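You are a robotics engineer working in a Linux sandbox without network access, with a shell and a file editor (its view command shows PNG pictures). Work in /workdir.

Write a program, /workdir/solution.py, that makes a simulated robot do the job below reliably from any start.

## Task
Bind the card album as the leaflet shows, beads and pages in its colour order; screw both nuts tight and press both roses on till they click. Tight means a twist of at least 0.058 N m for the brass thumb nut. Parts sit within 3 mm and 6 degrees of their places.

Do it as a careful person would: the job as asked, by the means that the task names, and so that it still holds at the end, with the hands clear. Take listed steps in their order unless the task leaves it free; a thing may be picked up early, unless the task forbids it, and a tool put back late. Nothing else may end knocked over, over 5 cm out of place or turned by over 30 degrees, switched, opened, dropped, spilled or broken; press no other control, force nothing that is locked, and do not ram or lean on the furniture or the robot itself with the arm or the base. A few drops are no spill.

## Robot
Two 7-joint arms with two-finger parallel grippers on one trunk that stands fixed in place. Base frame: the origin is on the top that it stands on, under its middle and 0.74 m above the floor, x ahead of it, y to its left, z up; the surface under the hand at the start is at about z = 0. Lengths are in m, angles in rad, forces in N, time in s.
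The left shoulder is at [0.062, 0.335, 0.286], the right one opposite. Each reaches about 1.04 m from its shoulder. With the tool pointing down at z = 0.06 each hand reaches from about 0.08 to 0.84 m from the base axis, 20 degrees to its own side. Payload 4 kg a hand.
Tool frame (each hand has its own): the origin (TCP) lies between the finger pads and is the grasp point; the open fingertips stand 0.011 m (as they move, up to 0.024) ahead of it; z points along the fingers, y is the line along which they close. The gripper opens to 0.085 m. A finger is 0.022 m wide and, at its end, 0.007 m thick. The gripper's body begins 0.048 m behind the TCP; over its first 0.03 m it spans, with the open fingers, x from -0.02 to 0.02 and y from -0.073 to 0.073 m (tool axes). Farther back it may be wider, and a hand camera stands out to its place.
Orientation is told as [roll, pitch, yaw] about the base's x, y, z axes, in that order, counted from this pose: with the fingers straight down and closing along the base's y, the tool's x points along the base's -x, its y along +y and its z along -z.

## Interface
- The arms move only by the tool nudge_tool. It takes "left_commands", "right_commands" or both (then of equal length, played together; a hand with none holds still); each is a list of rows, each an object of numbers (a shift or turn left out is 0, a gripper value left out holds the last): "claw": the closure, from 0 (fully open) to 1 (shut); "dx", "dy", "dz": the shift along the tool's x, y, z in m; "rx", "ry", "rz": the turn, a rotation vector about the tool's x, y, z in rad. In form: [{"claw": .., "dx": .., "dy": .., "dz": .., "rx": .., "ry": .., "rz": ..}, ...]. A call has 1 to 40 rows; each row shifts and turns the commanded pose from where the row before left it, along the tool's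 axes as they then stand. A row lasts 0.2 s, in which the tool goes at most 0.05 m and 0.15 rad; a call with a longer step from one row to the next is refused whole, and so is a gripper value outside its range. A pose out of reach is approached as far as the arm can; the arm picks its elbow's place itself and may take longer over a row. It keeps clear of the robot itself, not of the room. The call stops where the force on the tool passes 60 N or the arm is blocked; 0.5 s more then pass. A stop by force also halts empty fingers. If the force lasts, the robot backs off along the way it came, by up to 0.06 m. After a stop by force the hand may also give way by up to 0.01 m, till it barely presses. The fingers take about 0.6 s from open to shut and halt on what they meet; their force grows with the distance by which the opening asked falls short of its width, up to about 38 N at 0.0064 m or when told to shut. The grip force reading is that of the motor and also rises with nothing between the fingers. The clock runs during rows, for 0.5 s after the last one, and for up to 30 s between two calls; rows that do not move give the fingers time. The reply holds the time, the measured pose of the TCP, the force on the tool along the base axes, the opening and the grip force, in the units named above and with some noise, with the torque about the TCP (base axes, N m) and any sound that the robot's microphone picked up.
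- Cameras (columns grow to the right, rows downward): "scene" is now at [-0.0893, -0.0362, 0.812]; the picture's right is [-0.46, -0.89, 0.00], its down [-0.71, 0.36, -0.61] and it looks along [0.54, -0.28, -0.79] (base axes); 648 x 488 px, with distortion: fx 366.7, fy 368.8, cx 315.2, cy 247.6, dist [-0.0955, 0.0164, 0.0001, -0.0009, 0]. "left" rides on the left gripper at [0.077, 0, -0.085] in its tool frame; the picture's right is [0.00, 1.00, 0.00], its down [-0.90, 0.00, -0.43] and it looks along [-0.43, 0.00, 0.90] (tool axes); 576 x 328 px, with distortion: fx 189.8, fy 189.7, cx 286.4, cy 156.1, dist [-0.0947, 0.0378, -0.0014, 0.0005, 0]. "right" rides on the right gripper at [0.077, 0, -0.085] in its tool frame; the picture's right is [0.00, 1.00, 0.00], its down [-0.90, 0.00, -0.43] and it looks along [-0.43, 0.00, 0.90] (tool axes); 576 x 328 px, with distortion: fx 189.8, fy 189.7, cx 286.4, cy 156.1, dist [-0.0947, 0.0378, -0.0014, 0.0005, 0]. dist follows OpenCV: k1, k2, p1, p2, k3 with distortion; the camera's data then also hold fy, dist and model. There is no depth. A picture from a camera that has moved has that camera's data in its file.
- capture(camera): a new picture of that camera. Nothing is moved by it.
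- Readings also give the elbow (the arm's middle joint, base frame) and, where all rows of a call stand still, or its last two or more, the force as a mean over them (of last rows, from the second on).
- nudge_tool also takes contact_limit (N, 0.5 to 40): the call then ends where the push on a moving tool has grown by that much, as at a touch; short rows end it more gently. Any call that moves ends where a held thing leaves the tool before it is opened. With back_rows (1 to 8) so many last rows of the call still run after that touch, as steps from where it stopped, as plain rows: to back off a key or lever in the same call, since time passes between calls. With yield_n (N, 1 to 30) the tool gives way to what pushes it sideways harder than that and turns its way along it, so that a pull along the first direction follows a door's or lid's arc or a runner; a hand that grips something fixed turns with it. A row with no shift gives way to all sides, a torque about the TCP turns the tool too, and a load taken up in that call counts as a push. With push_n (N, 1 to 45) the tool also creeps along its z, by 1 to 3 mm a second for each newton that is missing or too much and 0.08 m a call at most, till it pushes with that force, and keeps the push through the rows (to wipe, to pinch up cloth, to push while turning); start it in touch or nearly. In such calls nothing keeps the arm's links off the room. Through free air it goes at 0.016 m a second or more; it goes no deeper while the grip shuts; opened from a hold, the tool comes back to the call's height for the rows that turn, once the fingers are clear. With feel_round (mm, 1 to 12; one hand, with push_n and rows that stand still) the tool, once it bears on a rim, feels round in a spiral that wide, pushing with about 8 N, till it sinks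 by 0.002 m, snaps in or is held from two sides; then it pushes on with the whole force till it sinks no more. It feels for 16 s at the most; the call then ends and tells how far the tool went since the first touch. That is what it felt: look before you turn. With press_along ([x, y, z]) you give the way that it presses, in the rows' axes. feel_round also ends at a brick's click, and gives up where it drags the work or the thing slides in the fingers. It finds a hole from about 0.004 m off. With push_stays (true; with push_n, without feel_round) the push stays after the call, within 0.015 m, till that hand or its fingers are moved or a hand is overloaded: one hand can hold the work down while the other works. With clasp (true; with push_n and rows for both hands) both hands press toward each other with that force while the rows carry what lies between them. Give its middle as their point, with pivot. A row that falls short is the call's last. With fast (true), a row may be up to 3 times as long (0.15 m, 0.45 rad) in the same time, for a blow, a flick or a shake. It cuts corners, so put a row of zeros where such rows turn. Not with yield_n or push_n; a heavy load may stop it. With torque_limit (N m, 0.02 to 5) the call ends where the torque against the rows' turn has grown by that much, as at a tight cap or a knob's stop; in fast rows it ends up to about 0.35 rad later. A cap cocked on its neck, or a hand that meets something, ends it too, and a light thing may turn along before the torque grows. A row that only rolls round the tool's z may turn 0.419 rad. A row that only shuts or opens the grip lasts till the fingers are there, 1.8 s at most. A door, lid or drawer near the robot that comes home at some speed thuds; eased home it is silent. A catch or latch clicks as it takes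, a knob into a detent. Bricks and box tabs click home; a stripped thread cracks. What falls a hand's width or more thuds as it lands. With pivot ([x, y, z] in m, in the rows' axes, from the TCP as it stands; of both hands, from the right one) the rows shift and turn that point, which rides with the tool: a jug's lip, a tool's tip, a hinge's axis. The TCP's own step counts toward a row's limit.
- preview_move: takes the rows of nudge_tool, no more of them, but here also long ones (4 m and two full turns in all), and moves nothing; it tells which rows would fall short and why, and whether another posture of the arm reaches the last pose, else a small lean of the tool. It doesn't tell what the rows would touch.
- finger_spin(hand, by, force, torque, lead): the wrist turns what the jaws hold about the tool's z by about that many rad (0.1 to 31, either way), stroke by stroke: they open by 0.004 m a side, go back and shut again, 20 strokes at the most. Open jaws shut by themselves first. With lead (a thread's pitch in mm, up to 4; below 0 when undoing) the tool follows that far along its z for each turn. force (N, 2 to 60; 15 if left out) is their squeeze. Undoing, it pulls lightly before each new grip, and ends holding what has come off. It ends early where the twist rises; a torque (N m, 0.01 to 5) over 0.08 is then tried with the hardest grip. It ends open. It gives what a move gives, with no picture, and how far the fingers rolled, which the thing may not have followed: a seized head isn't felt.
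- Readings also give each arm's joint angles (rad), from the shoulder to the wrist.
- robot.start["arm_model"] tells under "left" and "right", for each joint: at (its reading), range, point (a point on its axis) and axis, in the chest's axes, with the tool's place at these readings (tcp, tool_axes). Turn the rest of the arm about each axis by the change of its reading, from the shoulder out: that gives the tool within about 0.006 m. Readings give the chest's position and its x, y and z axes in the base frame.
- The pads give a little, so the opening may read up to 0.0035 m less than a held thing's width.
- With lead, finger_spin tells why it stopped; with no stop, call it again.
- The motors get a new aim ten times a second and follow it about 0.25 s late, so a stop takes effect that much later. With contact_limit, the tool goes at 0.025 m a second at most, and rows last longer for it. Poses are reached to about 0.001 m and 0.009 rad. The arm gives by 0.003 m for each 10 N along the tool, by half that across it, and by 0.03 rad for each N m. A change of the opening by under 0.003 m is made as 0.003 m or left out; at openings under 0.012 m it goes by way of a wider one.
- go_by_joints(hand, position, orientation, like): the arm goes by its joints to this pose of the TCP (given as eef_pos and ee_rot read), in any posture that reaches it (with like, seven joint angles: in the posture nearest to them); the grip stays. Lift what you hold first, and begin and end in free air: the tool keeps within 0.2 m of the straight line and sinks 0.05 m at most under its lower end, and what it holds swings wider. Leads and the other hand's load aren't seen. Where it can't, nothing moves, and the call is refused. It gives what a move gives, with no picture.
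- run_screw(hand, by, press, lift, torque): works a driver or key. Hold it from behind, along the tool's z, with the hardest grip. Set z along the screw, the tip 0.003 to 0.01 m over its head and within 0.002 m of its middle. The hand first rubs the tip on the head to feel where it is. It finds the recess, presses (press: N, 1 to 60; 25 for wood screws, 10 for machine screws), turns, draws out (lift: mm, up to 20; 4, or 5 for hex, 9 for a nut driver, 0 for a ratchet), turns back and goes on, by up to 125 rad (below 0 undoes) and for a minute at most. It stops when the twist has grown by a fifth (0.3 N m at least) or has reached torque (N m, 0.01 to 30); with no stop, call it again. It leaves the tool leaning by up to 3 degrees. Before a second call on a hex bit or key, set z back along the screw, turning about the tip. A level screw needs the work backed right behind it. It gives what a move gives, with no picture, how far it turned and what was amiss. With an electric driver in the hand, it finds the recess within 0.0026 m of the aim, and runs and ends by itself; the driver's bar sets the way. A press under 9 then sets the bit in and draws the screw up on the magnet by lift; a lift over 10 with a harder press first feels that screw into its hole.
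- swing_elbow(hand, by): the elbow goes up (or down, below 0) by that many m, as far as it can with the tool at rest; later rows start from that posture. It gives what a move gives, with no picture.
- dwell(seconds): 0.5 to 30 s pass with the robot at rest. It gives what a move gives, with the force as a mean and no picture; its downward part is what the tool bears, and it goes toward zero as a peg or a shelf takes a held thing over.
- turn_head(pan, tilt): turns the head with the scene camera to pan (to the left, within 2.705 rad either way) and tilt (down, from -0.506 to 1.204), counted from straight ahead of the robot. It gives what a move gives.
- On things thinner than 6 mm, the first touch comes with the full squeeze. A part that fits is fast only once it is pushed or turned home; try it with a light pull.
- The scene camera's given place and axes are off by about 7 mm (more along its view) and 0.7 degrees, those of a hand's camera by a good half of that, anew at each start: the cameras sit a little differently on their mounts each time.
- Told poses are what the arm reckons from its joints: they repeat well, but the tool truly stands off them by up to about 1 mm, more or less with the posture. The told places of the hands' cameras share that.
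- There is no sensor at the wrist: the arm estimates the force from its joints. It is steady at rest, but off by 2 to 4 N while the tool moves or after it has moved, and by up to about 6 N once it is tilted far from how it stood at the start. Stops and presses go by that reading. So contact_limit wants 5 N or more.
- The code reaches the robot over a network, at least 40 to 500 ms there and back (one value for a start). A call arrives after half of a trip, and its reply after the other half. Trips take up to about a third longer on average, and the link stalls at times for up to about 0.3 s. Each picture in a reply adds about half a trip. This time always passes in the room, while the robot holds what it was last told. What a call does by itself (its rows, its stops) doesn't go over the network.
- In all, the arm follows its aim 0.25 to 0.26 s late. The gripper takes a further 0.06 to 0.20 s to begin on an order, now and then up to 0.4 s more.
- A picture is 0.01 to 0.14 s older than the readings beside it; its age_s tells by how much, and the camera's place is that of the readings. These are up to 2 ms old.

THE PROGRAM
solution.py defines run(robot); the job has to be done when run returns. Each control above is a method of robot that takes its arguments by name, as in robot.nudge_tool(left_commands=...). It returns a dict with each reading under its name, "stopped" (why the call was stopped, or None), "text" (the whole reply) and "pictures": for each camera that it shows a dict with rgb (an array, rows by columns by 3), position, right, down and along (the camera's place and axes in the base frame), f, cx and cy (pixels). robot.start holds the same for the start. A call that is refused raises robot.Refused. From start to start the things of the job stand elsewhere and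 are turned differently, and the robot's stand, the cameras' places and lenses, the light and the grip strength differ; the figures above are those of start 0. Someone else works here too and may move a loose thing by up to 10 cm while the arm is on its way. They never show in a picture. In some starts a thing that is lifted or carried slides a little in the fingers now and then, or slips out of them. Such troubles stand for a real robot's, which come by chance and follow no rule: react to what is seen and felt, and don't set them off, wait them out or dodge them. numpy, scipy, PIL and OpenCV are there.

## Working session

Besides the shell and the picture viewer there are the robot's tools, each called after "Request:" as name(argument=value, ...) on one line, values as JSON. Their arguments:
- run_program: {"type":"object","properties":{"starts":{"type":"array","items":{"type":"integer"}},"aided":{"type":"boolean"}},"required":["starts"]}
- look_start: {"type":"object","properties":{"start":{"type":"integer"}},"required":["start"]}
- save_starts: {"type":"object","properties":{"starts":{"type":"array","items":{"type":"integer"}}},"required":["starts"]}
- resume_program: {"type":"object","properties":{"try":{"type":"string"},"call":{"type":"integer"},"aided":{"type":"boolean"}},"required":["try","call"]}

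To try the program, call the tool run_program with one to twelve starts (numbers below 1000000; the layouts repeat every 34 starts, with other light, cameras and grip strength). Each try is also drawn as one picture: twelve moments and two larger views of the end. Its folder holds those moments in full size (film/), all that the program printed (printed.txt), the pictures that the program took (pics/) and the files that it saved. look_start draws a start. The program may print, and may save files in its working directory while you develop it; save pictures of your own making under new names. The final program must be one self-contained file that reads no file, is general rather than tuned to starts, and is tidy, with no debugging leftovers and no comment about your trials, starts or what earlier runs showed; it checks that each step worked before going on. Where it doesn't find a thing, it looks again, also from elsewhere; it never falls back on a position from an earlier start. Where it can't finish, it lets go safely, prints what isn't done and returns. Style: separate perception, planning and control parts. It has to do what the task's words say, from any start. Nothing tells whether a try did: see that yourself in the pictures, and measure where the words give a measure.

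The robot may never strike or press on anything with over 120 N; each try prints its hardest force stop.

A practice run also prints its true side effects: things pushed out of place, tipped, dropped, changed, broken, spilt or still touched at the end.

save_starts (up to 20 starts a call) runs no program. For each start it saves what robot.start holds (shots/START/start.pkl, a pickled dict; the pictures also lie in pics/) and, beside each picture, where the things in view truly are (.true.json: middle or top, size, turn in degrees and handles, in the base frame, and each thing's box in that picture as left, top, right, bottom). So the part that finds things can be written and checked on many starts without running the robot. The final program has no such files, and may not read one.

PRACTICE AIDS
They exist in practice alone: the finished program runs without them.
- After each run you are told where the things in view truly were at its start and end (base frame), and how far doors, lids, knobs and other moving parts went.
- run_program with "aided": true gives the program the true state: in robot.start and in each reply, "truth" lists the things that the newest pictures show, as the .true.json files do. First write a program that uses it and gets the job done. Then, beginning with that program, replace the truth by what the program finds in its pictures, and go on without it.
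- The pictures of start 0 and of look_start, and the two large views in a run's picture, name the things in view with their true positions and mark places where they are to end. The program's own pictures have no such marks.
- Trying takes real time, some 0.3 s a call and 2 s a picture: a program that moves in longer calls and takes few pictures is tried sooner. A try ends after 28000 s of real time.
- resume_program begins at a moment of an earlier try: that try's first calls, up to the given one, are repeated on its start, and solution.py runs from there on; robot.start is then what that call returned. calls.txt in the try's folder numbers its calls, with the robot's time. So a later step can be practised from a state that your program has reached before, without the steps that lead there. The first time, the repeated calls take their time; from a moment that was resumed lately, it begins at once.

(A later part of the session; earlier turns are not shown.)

```bash
cd /workdir; cat src/d_boards.py; cat src/f_scene.py
```

```text
# ======================================================================================
# Perception: boards, and the camera's place on the hand
# ======================================================================================

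WORK_AREA = np.array([[0.08, -0.46], [1.04, 0.08]])


@dataclass(eq=False)
class Thing:
    kind: str
    pose: Pose
    score: float = 1.0

    @property
    def shape(self):
        return SHAPES[self.kind]

    @property
    def handle(self):
        """The round piece that the fingers take, and its pose."""
        if isinstance(self.shape, Round):
            return self.shape, self.pose
        return KNOB, self.pose @ Pose(BUTTON + self.shape.height * Z)

    @property
    def middle(self):
        return self.pose(Z * self.shape.height / 2)

    def bodies(self, margin):
        """Convex bodies that together enclose it, each a set of points; the first is the handle."""
        if isinstance(self.shape, Round):
            return [self.pose(prism(np.zeros(3), self.shape.radius + margin, self.shape.height))]
        top, tiles = self.shape.height, 1 if self.pose.tilt < 0.03 else 8
        xs, ys = (np.linspace(-half, half, tiles + 1) for half in BOARD_HALF + margin)
        bodies = [prism(BUTTON, BUTTON_RADIUS + margin, top + BUTTON_HEIGHT)]
        bodies += [lattice(xs[i:i + 2], ys[j:j + 2], [0, top]) for i in range(tiles) for j in range(tiles)]
        if self.kind == "back cover":
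            bodies += [prism(post, POST_RADIUS + margin, POST_TOP) for post in POSTS]
        if self.kind == "front cover":
            bodies += [prism(stud, STUD_RADIUS + margin, top + STUD_HEIGHT) for stud in STUDS]
        return [self.pose(body) for body in bodies]


class GroundMap:
    """A picture laid out flat on a level plane; rows run along x, columns along y."""

    def __init__(self, view, height, cell, steepest=1.0):
        camera = view.camera.p
        radius = (camera[2] - height) * np.tan(steepest)
        low, high = np.clip([camera[:2] - radius, camera[:2] + radius], *WORK_AREA)
        xs, ys = (np.arange(a, max(b, a + 2 * cell), cell) for a, b in zip(low, high))
        self.eye, self.cell = camera, cell
        self.points = lattice(xs, ys, [height]).reshape(len(xs), len(ys), 3).astype(np.float32)
        pixels = view.project(self.points)
        self.rgb = view.sample(view.rgb, pixels)
        self.seen = (view.sample(view.clear, pixels) > 0) & (
            np.linalg.norm(self.points[..., :2] - camera[:2], axis=-1) < radius)

    def behind(self, bodies):
        """The mask of the cells in which these convex bodies, each a set of points, would show."""
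        mask = np.zeros(self.seen.shape, np.uint8)
        origin = self.points[0, 0]
        for points in bodies:
            rays = points - self.eye
            flat = self.eye + rays * (origin[2] - self.eye[2]) / np.minimum(rays[:, 2:], -0.01)
            cells = np.round((flat - origin)[:, [1, 0]] / self.cell).astype(np.int32)
            cv2.fillConvexPoly(mask, cv2.convexHull(cells), 1)
        return mask > 0


def peaks(score, least, apart):
    """The indices of the local maxima over a least score, the best first."""
    found = np.argwhere((score >= cv2.dilate(score, np.ones((apart, apart)))) & (score > least))
    return [tuple(index) for index in found[np.argsort(-score[tuple(found.T)])]]


def square_candidates(view, height, cell=0.002):
    """Level poses, up to quarter turns, at which edges form a square of a board's size."""
    ground = GroundMap(view, height, cell, steepest=1.15)
    dx, dy = (cv2.Sobel(ground.rgb, cv2.CV_32F, *order, scale=0.125) for order in ((0, 1), (1, 0)))
    seen = cv2.erode(ground.seen.astype(np.uint8), np.ones((3, 3)), borderValue=0) > 0
    energy = (dx * dx + dy * dy).sum(2) + 1e-3
    half, size = BOARD_HALF.mean() / cell, int(np.linalg.norm(BOARD_HALF) / cell) + 2
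    yaws = np.radians(np.arange(0, 90, 3))
    scores = np.zeros((len(yaws),) + seen.shape, np.float32)
    for score, yaw in zip(scores, yaws):
        for angle in (yaw, yaw + np.pi / 2):
            c, s = np.cos(angle), np.sin(angle)
            across = ((c * dx + s * dy) ** 2).sum(2)
            edge = np.sqrt(across / (across + EDGE_CONTRAST**2)) * (across / energy) ** 4
            edge = np.where(seen, cv2.dilate(edge.astype(np.float32), np.ones((2, 2))) - 0.3, 0)
            sides = lattice([-half, half], np.linspace(-half, half, 80)) @ [[c, s], [-s, c]]
            kernel = np.zeros((2 * size + 1,) * 2, np.float32)
            np.add.at(kernel, tuple(np.round(sides + size).astype(int).T), 0.5 / len(sides))
            score += cv2.filter2D(edge.astype(np.float32), -1, kernel, borderType=cv2.BORDER_CONSTANT)
    return [Pose.level(*ground.points[index], yaws[scores[:, index[0], index[1]].argmax()])
            for index in peaks(scores.max(0), 0.15, 15)[:8]]


def best_shift(view, shape, pose, shifts):
    """Of the given shifts of a pose, the one that the picture bears out best, with its score."""
    points, _, normals, share = view.outline(shape, pose)
    if share < 0.4:
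        return 0.0, pose
    scores = view.edge_support(view.project(pose(points) + shifts[:, None]), normals).mean(1)
    return scores.max(), pose.shifted(shifts[scores.argmax()])


def boards_by_margin(view, pose):
    """Which boards have a margin of the colour seen at this pose."""
    points = pose(lattice(np.linspace(-0.058, -0.036, 4), np.linspace(-0.054, 0.054, 16), [PAGE.height]))
    seen = view.sees(points)
    if seen.sum() < 8:
        return []
    shade = chroma(np.median(view.colours(points)[seen], 0))
    name = min(SHADES, key=lambda name: np.linalg.norm(shade - SHADES[name]))
    return [kind for kind in SHAPES if kind.endswith(name) and np.linalg.norm(shade - SHADES[name]) < 0.25]


def fit_board(view, board):
    """A board with its tilt; one side of it may rest on another thing."""
    shape, eye, seen = board.shape, view.camera.p, board.pose
    corners = lattice(*zip(-BOARD_HALF, BOARD_HALF), [0.0])
    shifts = lattice(*[np.linspace(-0.009, 0.009, 13)] * 2, [0.0])
    guesses = []
    for way, tilt in itertools.product(ring(1.0, count=12), (0.06, 0.12, 0.18, 0.25)):
        axes = turn(Z * seen.yaw) @ turn(way * tilt)
        place = along_ray(eye, seen.p, MAT_TOP - (corners @ axes[2]).min())
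        guesses.append(best_shift(view, shape, Pose(place, axes), shifts))
    poses = [fit_pose([view], shape, seen, slack(0.003, 0.001, 0.03, 0.03))]
    poses += [fit_pose([view], shape, pose, slack(0.003, 0.002, 0.03, 0.03), (3, 2, 1.5))
              for _, pose in sorted(guesses, key=lambda guess: -guess[0])[:3]]
    fits = [Thing(board.kind, pose, support([view], shape, pose)) for pose in poses]
    return max(fits, key=lambda fit: fit.score + 0.02 * (fit is fits[0]))


def find_boards(view, ground=MAT_TOP, least=0.62):
    """The pages and covers in a picture that lie about level at this height, with a score of at least so much."""
    shifts = lattice(*[np.linspace(-0.009, 0.009, 13)] * 2, [0.0])
    boards = []
    for square in square_candidates(view, ground + PAGE.height):
        guesses = []
        for quarter in range(4):
            pose = square.at_height(ground) @ Pose.level(0, 0, 0, quarter * np.pi / 2)
            for kind in boards_by_margin(view, pose):
                guesses.append((*best_shift(view, SHAPES[kind], pose, shifts), kind))
        guesses.sort(key=lambda guess: -guess[0])
        for score, pose, kind in guesses[:3]:
            if score > max(0.3, 0.7 * guesses[0][0]):
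                pose = fit_pose([view], SHAPES[kind], pose, slack(0.005, 0.003, 0.03, 0.05), (3, 2))
                boards.append(Thing(kind, pose, support([view], SHAPES[kind], pose)))
    return distinct([board for board in boards if board.score > least], 0.07)


def quadrilaterals(mask):
    """The corners of the large patches of a mask that are about four-sided, anticlockwise in the picture."""
    found = []
    for contour in cv2.findContours(mask.astype(np.uint8), cv2.RETR_LIST, cv2.CHAIN_APPROX_SIMPLE)[0]:
        hull = cv2.convexHull(contour, clockwise=True)
        if cv2.contourArea(hull) > 600:
            outlines = (cv2.approxPolyDP(hull, tolerance, True) for tolerance in (2, 3, 5, 8, 12))
            found += [corners[:, 0].astype(float) for corners in outlines if len(corners) == 4][:1]
    return found


def find_fallen_board(view, kind):
    """A board of this kind that lies face up at any height and tilt, found by its rim or its inlay; or None."""
    shape, (x, y) = SHAPES[kind], BOARD_HALF
    shade = next(shade for name, shade in SHADES.items() if kind.endswith(name))
    off_shade, lightness = np.linalg.norm(chroma(view.rgb) - shade, axis=2), view.rgb.min(2)
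    patches = [(off_shade < limit, (-x, x, -y, y)) for limit in (0.06, 0.09, 0.13, 0.18, 0.25)]
    patches += [(lightness > level, shape.inlay) for level in np.geomspace(50, 230, 12)]
    poses = [pose for mask, rectangle in patches for corners in quadrilaterals(mask * view.clear) for first in range(4)
             for pose in view.poses_showing(corners_of(*rectangle, shape.height), np.roll(corners, first, 0))
             if pose.R[2, 2] > 0.3 and -0.02 < pose.p[2] < 0.12 and kind in boards_by_margin(view, pose)]
    poses = [fit_pose([view], shape, pose, slack(0.005, 0.005, 0.1, 0.05), (4, 3, 2, 1.5))
             for pose in sorted(poses, key=lambda pose: -support([view], shape, pose))[:6]]
    fits = [Thing(kind, pose, support([view], shape, pose)) for pose in poses if view.outline(shape, pose)[3] > 0.7]
    return max(fits, key=lambda fit: fit.score, default=None)


def distinct(things, apart):
    """Of things that stand at one place, only the best."""
    kept = []
    for thing in sorted(things, key=lambda thing: -thing.score):
        if all(np.linalg.norm((thing.middle - other.middle)[:2]) > apart for other in kept):
            kept.append(thing)
    return kept


def calibrate(views):
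    """Corrects the camera's place in pictures of the mat; returns the correction and the boards."""
    sightings = [(view, board) for view in views for board in find_boards(view)]
    if not sightings:
        return np.zeros(6), []
    seen_from = [view.camera.inverse() @ board.pose for view, board in sightings]
    mount = calibrate_mount(sightings)
    for view in views:
        view.remount(mount)
    boards = distinct([Thing(board.kind, view.camera @ pose, board.score - steepness(view, board.middle))
                       for (view, board), pose in zip(sightings, seen_from)], 0.05)
    for board in boards:
        board.pose = fit_pose([view for view, seen in sightings if nearest(boards, seen.middle) is board], board.shape,
                              Pose.level(*board.pose.p[:2], MAT_TOP, board.pose.yaw),
                              slack(0.003, 0.0002, 0.002, 0.02), (3, 2, 1.5))
    return mount, boards


def calibrate_mount(sightings):
    """The camera's error of place that makes all sightings (view, board) of each board agree."""
    boards = distinct([board for _, board in sightings], 0.02)
    owners = [int(np.argmin([np.linalg.norm(board.pose.p - other.pose.p) for other in boards]))
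              for _, board in sightings]
    spread = np.r_[0.004, 0.004, 0.007, [0.007] * 3, np.tile(slack(0.01, 0.0003, 0.003, 0.03), len(boards))]
    for index, board in enumerate(boards):
        if board.kind.endswith("page"):
            spread[6 * index + 8:6 * index + 11] = 0.001, 0.03, 0.03

    def poses(x):
        for view, _ in sightings:
            view.remount(x[:6])
        level = [Pose.level(*board.pose.p[:2], MAT_TOP, board.pose.yaw) for board in boards]
        placed = [pose.adjusted(step) for pose, step in zip(level, x[6:].reshape(-1, 6))]
        return [placed[owner] for owner in owners]

    matches = [EdgeMatch(view, board.shape, board.pose, 1.5) for view, board in sightings]
    x = np.zeros(len(spread))
    for tolerance in (20.0, 3.0, 0.8):
        for match in matches:
            match.tolerance = tolerance
        x = solve(lambda x: np.hstack([match.misfit(pose) for match, pose in zip(matches, poses(x))]), spread, x)
    return x[:6]


# ======================================================================================
# Perception: what is known of the scene
# ======================================================================================

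# Small shifts and turns of the album about the middle of its spine; a post's close edges are easily confused.
NUDGES = [Pose(POSTS.mean(0)) @ Pose.level(*nudge) @ Pose(-POSTS.mean(0))
          for nudge in np.vstack([np.eye(4), -np.eye(4)]) * [0.0007, 0.0007, 0.0, 0.014] if nudge.any()]


@dataclass
class Album:
    """The back cover, and what has been put on it with poses in its frame."""

    pose: Pose
    fitted: list = field(default_factory=list)

    def things(self):
        return [Thing("back cover", self.pose)] + [Thing(thing.kind, self.pose @ thing.pose) for thing in self.fitted]

    def top(self):
        """The uppermost board, in the album's frame."""
        boards = [thing for thing in self.fitted if isinstance(thing.shape, Board)]
        return boards[-1] if boards else Thing("back cover", Pose(np.zeros(3)))

    def level(self):
        return self.top().pose.p[2] + self.top().shape.height

    def posts(self):
        return Posts(min(0.03, POST_TOP - self.level() - 0.003))

    def caps(self):
        """The bodies of its nuts and roses, which hide the posts and studs."""
        return [body for thing in self.things() if thing.kind in ("nut", "rose") for body in thing.bodies(0.002)]

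    def seat(self, kind, index):
        """Where the first or second thing of a kind goes next, in the album's frame."""
        if isinstance(SHAPES[kind], Board):
            return Pose(Z * (self.level() + BEAD.height))
        return Pose((STUDS if kind == "rose" else POSTS)[index] + Z * self.level())

    def locate(self, view):
        """Finds the album anew by its uppermost board and its posts; returns whether it did."""
        top, view = self.top(), view.without(self.caps())
        expected = self.pose @ top.pose
        pose = fit_pose([view], top.shape, expected, slack(0.003, 0.001, 0.02, 0.03))
        if support([view], top.shape, pose) < 0.6:
            pose = next((board.pose for board in find_boards(view, expected.p[2]) if board.kind == top.kind), None)
            if pose is None:
                return False
        if np.linalg.norm((pose(POSTS) - expected(POSTS))[:, :2], axis=1).max() > 0.0015:
            self.pose = Pose.level(*pose.p[:2], MAT_TOP, pose.yaw)
        self.refine(view, self.posts(), [] if self.caps() else NUDGES)
        return True

    def is_seated(self, view, thing, rise=0.003):
        """Whether the picture shows a fitted thing at its place, or at most so much higher."""
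        place = self.pose @ thing.pose
        tilt = 0.02 * isinstance(thing.shape, Board)
        pose = fit_pose([view], thing.shape, place, slack(0.001, 0.002, tilt, tilt))
        error = place.inverse() @ pose
        note("seated", thing.kind, error.p * 1e3, rotation_vector(error.R) * 1e3, support([view], thing.shape, pose))
        return (support([view], thing.shape, pose) > 0.45 and np.linalg.norm(error.p[:2]) < 0.003
                and error.p[2] < rise and np.linalg.norm(rotation_vector(error.R)) < 0.1)

    def refine(self, view, pins, nudges=()):
        """Corrects the pose by the posts or a stud, also from nudged guesses; returns whether they were made out."""
        poses = [fit_pose([view], pins, guess, slack(0.001, 0.0001, 0, 0.01), (3, 2, 1.5))
                 for guess in [self.pose] + [self.pose @ nudge for nudge in nudges]]
        pose = max(poses, key=lambda pose: support([view], pins, pose) + 0.02 * (pose is poses[0]))
        seen = support([view], pins, pose) > 0.35
        if seen:
            self.pose = pose.at_height(MAT_TOP)
        return seen

    def is_in_place(self, view):
        """Whether the picture shows the uppermost board where it is thought to be."""
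        top = self.top()
        pose = fit_pose([view], top.shape, self.pose @ top.pose, slack(0.0005, 0.0005, 0.005, 0.005), (1.5,))
        return support([view], top.shape, pose) > 0.55


@dataclass
class Scene:
    table: Table
    leaflet: Pose
    album: Album
    loose: list

    def open_boards(self):
        """The boards whose tops lie open: the album's uppermost and the loose ones."""
        top = self.album.top()
        return [Thing(top.kind, self.album.pose @ top.pose)] + [
            thing for thing in self.loose if isinstance(thing.shape, Board)]

    def covered(self):
        """Convex bodies behind which no small part can be made out."""
        boards = [thing for thing in self.loose if isinstance(thing.shape, Board)]
        bodies = [body for thing in boards + self.album.things() for body in thing.bodies(0.003)]
        (x, y), width = BOARD_HALF + 0.003, SHEET_HALF_WIDTH + 0.005
        return bodies + [self.album.pose(lattice([-x, x], [-y, y], [0, self.album.level()])),
                         self.leaflet(np.vstack([lattice([-width, width], [-0.003, 0.3], [0.0]),
                                                 on_sheet([-width, width], [0.2])])),
                         lattice([0, 1.2], [-1, self.table.right_edge + 0.002], [0.0]),
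                         lattice([-0.2, 0.115], [-1, 1], [0.0])]

    def notice(self, view):
        """Brings the loose things that this picture shows up to date."""
        self.notice_boards(view)
        covered = self.covered()
        found = find_parts(view, self.table, covered)
        for thing in found:
            if thing.kind == "white bead" and self.album.top().kind == "front cover":
                thing.kind = "rose"  # no beads are left by then
        for thing in [thing for thing in self.loose if isinstance(thing.shape, Round)]:
            twin = nearest(found, thing.middle, 0.012)
            if twin and {twin.kind, thing.kind} == {"pink bead", "white bead"}:
                twin.kind = thing.kind = "pink bead"
            if twin and twin.score < 0.9 * thing.score:
                found.remove(twin)
            elif twin or in_plain_sight(view, thing.middle, 0.02, covered):
                self.loose.remove(thing)
        self.loose += found

    def notice_boards(self, view, search=False):
        for board in [thing for thing in self.loose if isinstance(thing.shape, Board)]:
            if view.outline(board.shape, board.pose)[3] > 0.55 and steepness(view, board.middle) < 0.9:
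                pose = fit_pose([view], board.shape, board.pose, slack(0.002, 0.0005, 0.005, 0.02), (3, 2))
                if support([view], board.shape, pose) < 0.55:
                    self.loose.remove(board)
                    search = True
        bound = [thing.kind for thing in self.album.things()]
        for board in find_boards(view, least=0.4) if search else []:
            if np.linalg.norm((board.pose.p - self.album.pose.p)[:2]) > 0.06 and board.kind not in bound:
                fit = fit_board(view, board)
                if board.score > 0.62 or fit.score > 0.75:
                    self.loose = [thing for thing in self.loose if thing.kind != fit.kind] + [fit]


def nearest(things, place, within=np.inf):
    distances = [np.linalg.norm((thing.middle - place)[:2]) for thing in things]
    return things[int(np.argmin(distances))] if things and min(distances) < within else None


def steepness(view, point):
    """The angle from the vertical at which the camera sees a point."""
    return np.arccos(unit(view.camera.p - point)[2])


def in_plain_sight(view, point, radius, covered):
    ground = GroundMap(view, point[2], 0.004, steepest=0.85)
    around = np.linalg.norm(ground.points - point, axis=2)
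    bare = ~ground.behind(covered)
    return around.min() < 0.004 and ground.seen[around < radius].all() and bare[around < 0.004].all()


def fit_held(view, held):
    """A thing in the fingers, with its pose in the tool frame; it may have slid or turned between the pads."""
    shape, guess = held.shape, view.tool @ held.pose
    if isinstance(shape, Round):
        poses = [fit_pose([view], shape, guess, slack(0.0006, 0.0007, 0, 0), (3, 2, 1.5))]
    else:
        poses = [fit_pose([view], shape, guess, slack(0.002, 0.002, 0.05, 0.03), (5, 3, 2, 1.5))]
    if support([view], shape, poses[0]) < (0.7 if isinstance(shape, Board) else 0.3):
        pivot = view.tool @ Pose(held.handle[1](Z * held.handle[0].shoulder / 2))
        shifts = lattice(np.linspace(-0.006, 0.006, 9), [0.0], np.linspace(-0.003, 0.006, 7)) @ view.tool.R.T
        swings = [best_shift(view, shape, pivot @ Pose(np.zeros(3), turn(Y * angle)) @ pivot.inverse() @ guess, shifts)
                  for angle in np.linspace(-0.6, 0.6, 41)]
        poses.append(fit_pose([view], shape, max(swings, key=lambda swing: swing[0])[1],
                              slack(0.001, 0.001, 0.03, 0.03), (3, 2, 1.5)))
    return max((Thing(held.kind, view.tool.inverse() @ pose, support([view], shape, pose)) for pose in poses),
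               key=lambda fit: fit.score)
```

```bash
cd /workdir; sed -n 1,290p src/j_job.py
```

```text
# ======================================================================================
# Control: the job
# ======================================================================================

GRIP_LIFT = 0.0006  # a thing rises by so much as the fingers squeeze it
LEFT_HAND_REST = np.array([0.40, 0.13, 0.53])
SURVEY = [Pose(np.array(place), tool_axes(np.radians(yaw), lean)) for *place, yaw, lean in (
    (0.25, -0.19, 0.20, 0, 0), (0.41, -0.2, 0.17, 0, 0), (0.57, -0.2, 0.17, 0, 0), (0.55, -0.17, 0.15, -90, 0),
    (0.79, -0.2, 0.17, -179, 0.35), (0.66, -0.2, 0.17, -179, 0), (0.50, -0.2, 0.17, -179, 0))]


class GaveUp(Exception):
    pass


class Handler:
    """Looks for the loose things, takes them and sets them down."""

    def __init__(self, robot):
        self.robot, self.hand = robot, Hand(robot, "right")
        self.kinematics = Kinematics(robot.start, "right")
        self.scene = self.planner = self.held = None
        self.random = np.random.default_rng()

    def make_ready(self):
        """Takes the left hand out of the way, and brings the right elbow outward."""
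        left = Hand(self.robot, "left")
        left.move(Pose(LEFT_HAND_REST, left.command.R))
        self.hand.take_posture(SURVEY[0], self.kinematics.inverse(SURVEY[0], USUAL_POSTURE, SWIVEL))

    def survey(self, shift):
        """Pictures of the whole mat, free of their colour cast."""
        views = []
        for pose in SURVEY:
            self.hand.move(pose.shifted(shift))
            views.append(self.hand.look())
        gains = colour_gains(views)
        self.hand.gains *= gains
        for view in views:
            view.rgb *= gains
        return views

    def read_order(self, table):
        """Faces the leaflet; returns its pose and the order of its beads and pages."""
        for x, y, z in ((0, -0.12, 0.19), (0.05, -0.14, 0.2), (-0.05, -0.12, 0.18), (0, -0.09, 0.19)):
            self.hand.move(Pose(np.array([table.mat.p[0] + x, y, z]), tool_axes(-np.pi / 2, 1.2)))
            view = self.hand.look()
            leaflet, score = find_leaflet(view, table)
            order = read_leaflet(view, leaflet) if score > 0.25 else None
            note("leaflet", score, order)
            if order:
                return leaflet, order
        raise GaveUp("the leaflet could not be read")

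    def explore(self):
        """Calibrates the camera, finds the things and reads the leaflet; returns its order."""
        for shift in (np.zeros(3), 0.03 * Y, -0.04 * Y):
            views = self.survey(shift)
            self.hand.mount, boards = calibrate(views)
            table = find_table(views, boards)
            if table and any(board.kind == "back cover" for board in boards):
                break
        else:
            raise GaveUp("the back cover could not be found on the mat")
        back = next(board for board in boards if board.kind == "back cover")
        boards.remove(back)
        leaflet, order = self.read_order(table)
        self.scene = Scene(table, leaflet, Album(Pose.level(*back.pose.p[:2], MAT_TOP, back.pose.yaw)), boards)
        self.planner = Planner(self.kinematics, self.scene)
        for view in views:
            self.scene.notice(view)
        return order

    def search(self):
        """Looks over the whole mat again, each time from a little elsewhere."""
        note("search")
        self.straighten()
        shift = self.random.uniform(-1, 1, 3) * [0.02, 0.05, 0.0]
        for pose in SURVEY:
            if self.travel(pose.shifted(shift), FULL_OPENING):
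                view = self.hand.look()
                self.scene.notice_boards(view, search=True)
                self.scene.notice(view)

    def route(self, goal):
        load = self.held.pose(underside(self.held.shape)) if self.held else np.zeros((0, 3))
        return self.planner.route(self.hand.command, self.hand.joints, goal, load)

    def travel(self, goal, opening=None):
        """Goes to the goal by way of the travelling height; returns whether it got there."""
        route = self.route(goal)
        if route is None or self.hand.follow(route[0], opening):
            return False
        error = goal.inverse() @ self.hand.pose
        note("fell short", error.p * 1e3, rotation_vector(error.R)) if np.linalg.norm(error.p) > 0.003 else None
        return np.linalg.norm(error.p) < 0.005 and np.linalg.norm(rotation_vector(error.R)) < 0.05

    def straighten(self):
        """Brings the arm back to its usual posture if the elbow has wandered or the wrist has flipped."""
        hand = self.hand
        if hand.joints[5] < 0 or abs(self.kinematics.swivel(hand.joints) - SWIVEL) > 0.7:
            note("straighten", hand.joints, self.kinematics.swivel(hand.joints))
            if not self.travel(Pose(HUB, tool_axes(lean_and_yaw(hand.pose.R)[1])), FULL_OPENING):
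                hand.rise(HUB[2])
            for joints in self.planner.way_back(hand.joints):
                if not hand.take_posture(self.kinematics.forward(joints)[0], joints):
                    break
            note("straightened", hand.joints, self.kinematics.swivel(hand.joints))

    def first_grasp(self, thing, yaws=YAWS, leans=LEANS, barely=False):
        """The best grasp that the arm can get to, and its lean."""
        grasps = self.planner.grasps(thing, yaws, leans, self.scene.album.pose.yaw, barely)
        return next((grasp for grasp in grasps[:25] + grasps[25::8] if self.route(grasp[0])), (None, None))

    def go_to_see(self, thing, grasp):
        """Brings the camera near the thing, with the hand turned as for the grasp or else any way."""
        upward = 0.2 if isinstance(thing.shape, Board) else 0.1
        yaw = lean_and_yaw(grasp.R)[1] if grasp else self.random.choice(YAWS)
        yaws = sorted(YAWS[::3], key=lambda other: abs(wrap(other - yaw)))
        choices = ([grasp.R] if grasp else []) + [tool_axes(yaw, lean) for lean in (0.0, 0.35, 0.7) for yaw in yaws]
        poses = (viewpoint(axes, thing.middle, height, upward) for axes in choices for height in (TRAVEL_HEIGHT, 0.17))
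        relief, points = Relief(self.scene, []), hand_points(FULL_OPENING)
        return any(self.travel(pose, FULL_OPENING) for pose in poses
                   if self.kinematics.reaches(pose.p, pose.R) and relief.clearance(pose(points)) > 0.015)

    def examine(self, thing, grasp):
        """Looks closely at a thing; returns what lies there and how, or None."""
        if not self.go_to_see(thing, grasp):
            return None
        view = self.hand.look()
        self.scene.notice(view)
        seen = nearest([other for other in self.scene.loose if isinstance(other.shape, type(thing.shape))],
                       thing.middle, 0.02)
        if seen is None:
            return None
        if isinstance(seen.shape, Round):
            seen.pose = fit_part(view, seen, self.scene.table, thing.pose.R[:, 2]).pose
        else:
            seen.pose = fit_board(view, seen).pose
        note("examined", seen.kind, seen.pose.p, np.degrees(seen.pose.tilt), support([view], seen.shape, seen.pose))
        return seen

    def take(self, thing, grasp):
        """Grips the thing and lifts it; returns whether it is in the hand."""
        hand, shape = self.hand, thing.shape
        above = 0.022 * Z
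        if not self.travel(grasp.shifted(above), jaw_opening(shape)):
            return False
        view = hand.look()
        spread = slack(0.002, 0.0002, 0, 0.02 * isinstance(shape, Board))
        pose = fit_pose([view], shape, thing.pose, spread, (3, 2, 1.5))
        shift = Thing(thing.kind, pose).handle[1].p - thing.handle[1].p
        note("hover", shift * 1e3, support([view], shape, pose), view.outline(shape, pose)[3])
        kind = thing.kind
        if shape is BEAD and self.is_ready(thing):
            thing.kind = name_bead(view, pose)
        if support([view], shape, pose) < 0.3 or np.linalg.norm(shift) > 0.004 or thing.kind != kind:
            hand.rise(TRAVEL_HEIGHT)
            return False
        grasp = grasp.shifted(shift * [1, 1, 0])
        hand.follow(line(hand.command, grasp, step=0.004), rest=0, contact_limit=TOUCH)
        in_hand = hand.pose.inverse() @ pose.shifted(GRIP_LIFT * Z)
        if hand.pose.p[2] < grasp.p[2] + 0.003:
            hand.set_opening(0.0)
            if self.grips(thing):
                self.held = centred(Thing(thing.kind, in_hand))
                note("gripped", hand.opening, self.held.pose.p * 1e3, in_hand.p * 1e3)
                self.scene.loose.remove(thing)
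                hand.rise(TRAVEL_HEIGHT)
                return self.still_holds()
            hand.set_opening(jaw_opening(shape))
        hand.rise(TRAVEL_HEIGHT)
        return False

    def grips(self, thing):
        handle = thing.handle[0]
        return handle.shoulder - 0.004 < self.hand.opening < np.hypot(2 * handle.radius, handle.height) + 0.001

    def still_holds(self):
        """Whether the thing is still in the hand; if not, it is looked for."""
        if self.held and not self.grips(self.held):
            note("lost", self.held.kind, self.hand.pose.p)
            kind, self.held = self.held.kind, None
            self.recover(kind, self.hand.pose.p)
        return self.held is not None

    def recover(self, kind, place):
        """Looks for a thing that was lost at this place; a small part is taken off a board that it has fallen on."""
        self.search()
        for board in self.scene.open_boards() if isinstance(SHAPES[kind], Round) else []:
            if np.linalg.norm((board.middle - place)[:2]) < 0.2 and self.go_to_see(board, None):
                part = find_on_board(self.hand.look(), board, kind, self.scene.album.things())
                note("on board", board.kind, part.middle, part.score)
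                if part.score > (0.59 if part.shape is BEAD else 0.62):
                    self.scene.loose.append(part)
                    self.bring_near(part)
                    self.scene.loose = [thing for thing in self.scene.loose if thing is not part]

    def parking(self, lean, reserved):
        """Where to set down the held thing, which was taken with this lean; off the reserved places if it can be."""
        held = self.held
        ends = [end for _, end in landings(held, held.pose.R[:, 2], lean)[:4]]
        for kept, end in itertools.product([reserved, ()] if reserved else [()], ends):
            poses = list(self.planner.parkings(held, held.pose, end, self.hand.command, kept))
            for pose in poses[:40] + poses[40::6]:
                if self.planner.is_easy_to_take(Thing(held.kind, pose @ held.pose)) and self.route(pose):
                    return pose
        raise GaveUp(f"there is no room to set down the {held.kind}")

    def set_down(self, lean, reserved=()):
        """Puts the held thing on a free place of the mat, as near to flat as the lean allows."""
        hand, held, parking = self.hand, self.held, self.parking(lean, reserved)
        arrived = self.travel(parking.shifted(0.014 * Z))
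        if self.still_holds() and arrived:
            hand.lower_gently(parking.p[2] - 0.001)
            self.release()
            pose = parking @ held.pose
            if isinstance(held.shape, Round) and pose.tilt < 1.3:
                pose = Pose.level(*Thing(held.kind, pose).middle[:2], MAT_TOP)
            self.scene.loose.append(Thing(held.kind, pose, 0.0))

    def release(self):
        self.hand.set_opening(jaw_opening(self.held.shape) - 0.003)
        self.held = None
        self.hand.rise(TRAVEL_HEIGHT)

    def make_room(self, board, in_hand, lean):
        """Moves small parts aside if the board could not be set down anywhere; returns whether it did."""
        lean, start = landings(board, in_hand.R[:, 2], lean)[0][1], self.hand.command
        if next(self.planner.parkings(board, in_hand, lean, start), None):
            return False
        parts = [thing for thing in self.scene.loose if isinstance(thing.shape, Round)]
        places = [Thing(board.kind, pose @ in_hand) for pose in
                  self.planner.parkings(board, in_hand, lean, start, ignoring=parts)]

        def in_the_way(place):
            return [part for part in parts
                    if outside_rectangle(place.pose.inverse()(part.middle), BOARD_HALF) < part.shape.radius + 0.008]

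        if not places:
            raise GaveUp(f"there is no room to set down the {board.kind}")
        place = min(places, key=lambda place: len(in_the_way(place)))
        for part in in_the_way(place):
            part = self.examine(part, self.first_grasp(part)[0])
            if part:
                self.bring_near(part, [place])
        return True

    def slide(self, part):
        """Draws a part that the fingers can't get round to a better place, with a fingertip on its top."""
        hand, above = self.hand, 0.015 * Z
        press, shift = next(((press, shift) for shift in self.planner.slides(part)
                             for press in self.planner.presses(part, shift) if self.route(press)), (None, None))
        if press and self.travel(press.shifted(above), 0.0):
            note("slide", part.kind, shift, np.degrees(lean_and_yaw(press.R)[0]), np.degrees(lean_and_yaw(press.R)[1]))
            hand.lower_gently(press.p[2] - 0.005)
            note("touched", (hand.pose.p - press.p) * 1e3, hand.read("wrist_force"))
            hand.rise(hand.pose.p[2] - 0.0015)
            hand.move(hand.command.shifted(shift), step=0.004, contact_limit=20.0)
            note("slid", (hand.pose.p - press.p) * 1e3, hand.read("wrist_force"))
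            part.pose, part.score = part.pose.shifted((hand.pose.p - press.p) * [1, 1, 0]), 0.0
            hand.rise(TRAVEL_HEIGHT)

    def bring_near(self, thing, reserved=()):
        """Takes a thing however it can be taken, and sets it down where it is easier to take."""
        grasp, lean = self.first_grasp(thing)
        if grasp is None:
            grasp, lean = self.first_grasp(thing, barely=True)
        if grasp is None:
            if isinstance(thing.shape, Round):
                self.slide(thing)
            return
        if isinstance(thing.shape, Board):
            if self.make_room(thing, grasp.inverse() @ thing.pose, lean):
                return
            if thing.pose.p[2] > MAT_TOP + 0.004:
                reserved = [thing]  # something is hidden under it
        note("bring near", thing.kind, np.degrees(lean_and_yaw(grasp.R)[1]), np.degrees(lean))
        if self.take(thing, grasp):
            self.set_down(lean, reserved)

    def is_ready(self, thing):
        """Whether it lies flat on the mat."""
        return thing.pose.R[2, 2] > np.cos(0.04) and self.scene.table.off_mat(thing.middle) < -0.003

    def choose(self, kind, tried, misnamed):
        """The thing to try next, or None; if misnamed, a small part of any name will do."""
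        small = isinstance(SHAPES[kind], Round)
```

```bash
cd /workdir; sed -n 290,560p src/j_job.py
```

```text
        small = isinstance(SHAPES[kind], Round)
        tries = {thing: sum(np.linalg.norm(thing.middle - place) < 0.02 for place in tried) + (thing.kind != kind)
                 for thing in self.scene.loose
                 if thing.kind == kind or misnamed and small and isinstance(thing.shape, Round)}

        def cost(thing):
            return (np.linalg.norm(thing.middle - self.scene.album.pose.p) + 0.2 * (not self.is_ready(thing))
                    + 10 * self.scene.table.off_mat(thing.middle).clip(0) + tries[thing])

        return min((thing for thing in tries if tries[thing] < 2), key=cost, default=None)

    def fetch(self, kind, spins):
        """Takes a thing of this kind from straight above; a board with the hand at one of these angles to it."""
        for searches in range(6):
            if searches:
                self.search()
            tried = []
            while len(tried) < 8 and (thing := self.choose(kind, tried, searches > 0)):
                self.straighten()
                again = any(np.linalg.norm(thing.middle - place) < 0.02 for place in tried)
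                tried.append(thing.middle)
                grasp = None if again else self.upright_grasp(thing, spins) or self.first_grasp(thing)[0]
                thing = self.examine(thing, grasp)
                if thing and thing.kind == kind:
                    grasp = self.upright_grasp(thing, spins)
                    if grasp is None:
                        self.bring_near(thing)
                    elif self.take(thing, grasp):
                        return
        raise GaveUp(f"no {kind} could be taken")

    def upright_grasp(self, thing, spins):
        if not self.is_ready(thing):
            return None
        if isinstance(thing.shape, Round):
            return self.first_grasp(thing, YAWS, [0.0])[0]
        grasps = (self.first_grasp(thing, [thing.pose.yaw + spin], [0.0])[0] for spin in spins)
        return next((grasp for grasp in grasps if grasp), None)


class Binder(Handler):
    """Puts the album together."""

    def __init__(self, robot):
        super().__init__(robot)
        self.steps = None

    def spins(self):
        """The angles to the album at which the hand can work over it, the squarest first."""
        album = self.scene.album
        spins = [spin for spin in SPINS if all(
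            self.route(Pose(album.pose(place + 0.05 * Z), tool_axes(album.pose.yaw + spin + more)))
            for place, more in ((POSTS[0], 0.08), (POSTS[1], -0.08)))]
        if not spins:
            raise GaveUp("the album lies out of reach")
        return spins

    def inspect(self, spin):
        """Looks at the album from over its button, and from higher if it has moved; returns the picture."""
        album = self.scene.album
        for height in (TRAVEL_HEIGHT, TRAVEL_HEIGHT, 0.26, TRAVEL_HEIGHT, 0.3, TRAVEL_HEIGHT):
            before = album.pose
            over = Pose(before(BUTTON), tool_axes(before.yaw + spin)).at_height(height)
            if self.travel(over, FULL_OPENING):
                view = self.hand.look()
                found = album.locate(view)
                note("album", found, (album.pose.p - before.p) * 1e3, np.degrees(wrap(album.pose.yaw - before.yaw)),
                     support([view], album.posts(), album.pose))
                if found and height == TRAVEL_HEIGHT and np.linalg.norm(album.pose.p - before.p) < 0.01:
                    return view
        raise GaveUp(f"the {album.top().kind} is not where it belongs")

    def measure_held(self, view):
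        """Finds how the thing sits in the fingers; returns whether it sits well enough to go on."""
        held = self.held
        fit = fit_held(view, held)
        note("held", (fit.pose.p - held.pose.p) * 1e3, rotation_vector(fit.pose.R @ held.pose.R.T) * 1e3, fit.score)
        if fit.score > (0.6 if isinstance(held.shape, Board) else 0.25):
            held.pose = fit.pose
            return held.pose.tilt < 0.2
        return False

    def over_seat(self, seat, height, spin):
        """The tool's pose that holds the thing level over its seat, at this height in the album."""
        album, held = self.scene.album, self.held
        goal = album.pose @ seat.at_height(height)
        if isinstance(held.shape, Board):
            return goal @ held.pose.inverse()
        axes = tool_axes(album.pose.yaw + spin)
        axes = turn_onto(axes @ held.pose.R[:, 2], Z) @ axes
        return Pose(goal.p - axes @ held.pose.p, axes)

    def hover(self, seat, height, spin):
        """Brings the held thing beside its pins and looks; returns the picture if the thing sits well."""
        shape = self.held.shape
        aside = self.scene.album.pose.R @ X * (0.022 if isinstance(shape, Board) else shape.radius)
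        arrived = self.travel(self.over_seat(seat, height, spin).shifted(aside))
        view = self.hand.look() if self.still_holds() and arrived else None
        return view if view and self.measure_held(view) else None

    def line_up(self, seat, tip, spin):
        """Brings the held thing just over pins whose tips are at this height; returns whether it is there."""
        hand, album, board = self.hand, self.scene.album, isinstance(self.held.shape, Board)
        view = self.hover(seat, tip + 0.008, spin)
        if view is None:
            return False
        view = view.without(Thing(self.held.kind, view.tool @ self.held.pose).bodies(0.0005) + album.caps())
        pins = Stud(seat.p) if self.held.kind == "rose" else album.posts()
        note("posts", support([view], pins, album.pose), album.is_in_place(view))
        if not album.refine(view, pins) and not album.is_in_place(view):
            return False
        goal = self.over_seat(seat, tip + 0.003, spin)
        hand.approach(goal, self.held.pose(POSTS if board else np.zeros((1, 3))))
        note("lined up", (hand.pose.p - goal.p) * 1e3, rotation_vector(hand.pose.R @ goal.R.T) * 1e3)
        return True

    def sink_to(self, depth, seat, spin):
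        """Lowers the held thing this far past the posts' tips; returns whether it went."""
        hand = self.hand
        went = hand.press_down(self.over_seat(seat, POST_TOP - depth, spin).p[2], TOUCH)
        if went and isinstance(self.held.shape, Board):
            self.measure_held(hand.look())
            holes = (hand.pose @ self.held.pose)(POSTS)[:, 2] - MAT_TOP - POST_TOP
            note("holes", holes * 1e3)
            return holes.max() < 0.004 - depth
        return went

    def thread(self, seat, spin):
        """Slides the held bead or board down the posts; returns whether it has reached its seat."""
        if not self.sink_to(0.0065, seat, spin):
            note("missed the tips", (self.hand.pose.p - self.over_seat(seat, POST_TOP, spin).p) * 1e3)
            return False
        step = self.over_seat(seat, POST_TOP - THREAD_LENGTH, spin).p[2]
        self.hand.circle_down(step + 0.001, step - 0.003)
        if not self.sink_to(min(0.0145, POST_TOP - seat.p[2] + 0.001), seat, spin):
            note("caught on the step", (self.hand.pose.p - self.over_seat(seat, POST_TOP, spin).p) * 1e3)
            return False
        handle = (self.hand.pose @ self.held.pose)(BUTTON * isinstance(self.held.shape, Board))
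        seated = self.hand.pose.p[2] - handle[2] + MAT_TOP + seat.p[2]
        return self.hand.press_down(seated - 0.001, 8.0)

    def start_nut(self, seat, spin):
        """Sets the held nut on its post and gives it its first turns; returns whether it went on."""
        hand, tip = self.hand, self.over_seat(seat, POST_TOP, spin).p[2]
        hand.lower_gently(tip - 0.007, 5.0)
        if hand.pose.p[2] > tip - 0.0025:
            hand.circle_down(tip, tip - 0.0035)
        note("nut touch", (hand.pose.p[2] - tip) * 1e3)
        if hand.pose.p[2] > tip - 0.0025:
            return False
        hand.twist(17.0)
        return True

    def tighten(self, nut):
        """Screws a started nut down till it is tight, with a look at the album between the turns."""
        album, hand = self.scene.album, self.hand
        for angle in (11.0,) + (3.0,) * 7:
            self.straighten()
            spin = self.spins()[0]
            place = album.pose(nut.pose(Z * (0.0055 + fingertip(2 * NUT.radius))))
            grip = Pose(place, tool_axes(album.pose.yaw + spin))
            if self.travel(grip.shifted(0.015 * Z), jaw_opening(NUT)):
                hand.lower_gently(grip.p[2])
                tight = hand.pose.p[2] < grip.p[2] + 0.003 and hand.twist(angle)
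                hand.rise(TRAVEL_HEIGHT)
                if album.is_seated(self.inspect(spin), nut) and tight:
                    return
        raise GaveUp("a nut could not be screwed tight")

    def press_on(self, seat, spin):
        """Presses the held rose onto its stud; returns whether it clicked."""
        hand, home = self.hand, self.over_seat(seat, seat.p[2], spin).p[2]

        def clicked():
            return "snap" in hand.heard or "click" in hand.heard

        def on_stud():
            return hand.pose.p[2] < home + STUD_HEIGHT / 2

        hand.heard = ""
        hand.lower_gently(home - 0.002, 5.0)
        note("rose", (hand.pose.p - self.over_seat(seat, seat.p[2], spin).p) * 1e3, hand.heard.strip())
        if not clicked() and not on_stud():
            hand.follow([], rest=10, push_n=30, feel_round=3)
        for force in (15, 28, 40):
            if not clicked() and on_stud():
                hand.lower_gently(home - 0.018, force)
        return clicked()

    def put_on(self, seat, spin):
        """Fits the held thing to the album and lets go of it; returns whether it did."""
        kind = self.held.kind
        fit = {"nut": self.start_nut, "rose": self.press_on}.get(kind, self.thread)
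        tip = seat.p[2] + STUD_HEIGHT if kind == "rose" else POST_TOP
        if isinstance(self.held.shape, Board) and not self.hover(seat, tip + 0.05, spin):
            return False
        for _ in range(3):
            if not self.line_up(seat, tip, spin):
                break
            if fit(seat, spin):
                self.release()
                return True
            self.hand.rise(TRAVEL_HEIGHT, step=0.008)
        return False

    def add(self, kind, index):
        """Fetches the first or second thing of a kind, puts it on and sees that it is there."""
        album = self.scene.album
        for _ in range(5):
            self.straighten()
            spins, thing = self.spins(), Thing(kind, album.seat(kind, index))
            self.fetch(kind, spins)
            if self.put_on(thing.pose, spins[0]):
                album.fitted.append(thing)
                if album.is_seated(self.inspect(spins[0]), thing, 0.007 if kind == "nut" else 0.003):
                    return self.tighten(thing) if kind == "nut" else None
                album.fitted.pop()
                self.recover(kind, album.pose.p)
            elif self.still_holds():
                self.set_down(0.0)
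            self.inspect(spins[0])
        raise GaveUp(f"the {kind} could not be fitted")

    def bind(self):
        self.make_ready()
        order = self.explore()
        self.steps = [(kind, index) for kind in order + ["front cover", "nut", "rose"]
                      for index in range(1 if isinstance(SHAPES[kind], Board) else 2)]
        self.straighten()
        self.inspect(self.spins()[0])
        self.work()

    def work(self):
        while self.steps:
            self.add(*self.steps[0])
            self.steps.pop(0)

    def stand_clear(self):
        """Sets down what the hand may still hold, and lifts it well clear."""
        if self.held:
            with contextlib.suppress(GaveUp):
                self.set_down(0.0)
        if self.held:
            self.hand.lower_gently(MAT_TOP)
            self.release()
        self.hand.rise(max(self.hand.pose.p[2], 0.22))


def run(robot):
    binder = Binder(robot)
    try:
        binder.bind()
    except (GaveUp, robot.Refused) as reason:
        left = ", ".join(kind for kind, _ in binder.steps) if binder.steps else "the whole album"
        print(f"Not finished, as {reason}. Not done: {left}.")
    else:
        print("The album is bound: both nuts came tight and both roses clicked.")
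    with contextlib.suppress(robot.Refused):
        binder.stand_clear()
```

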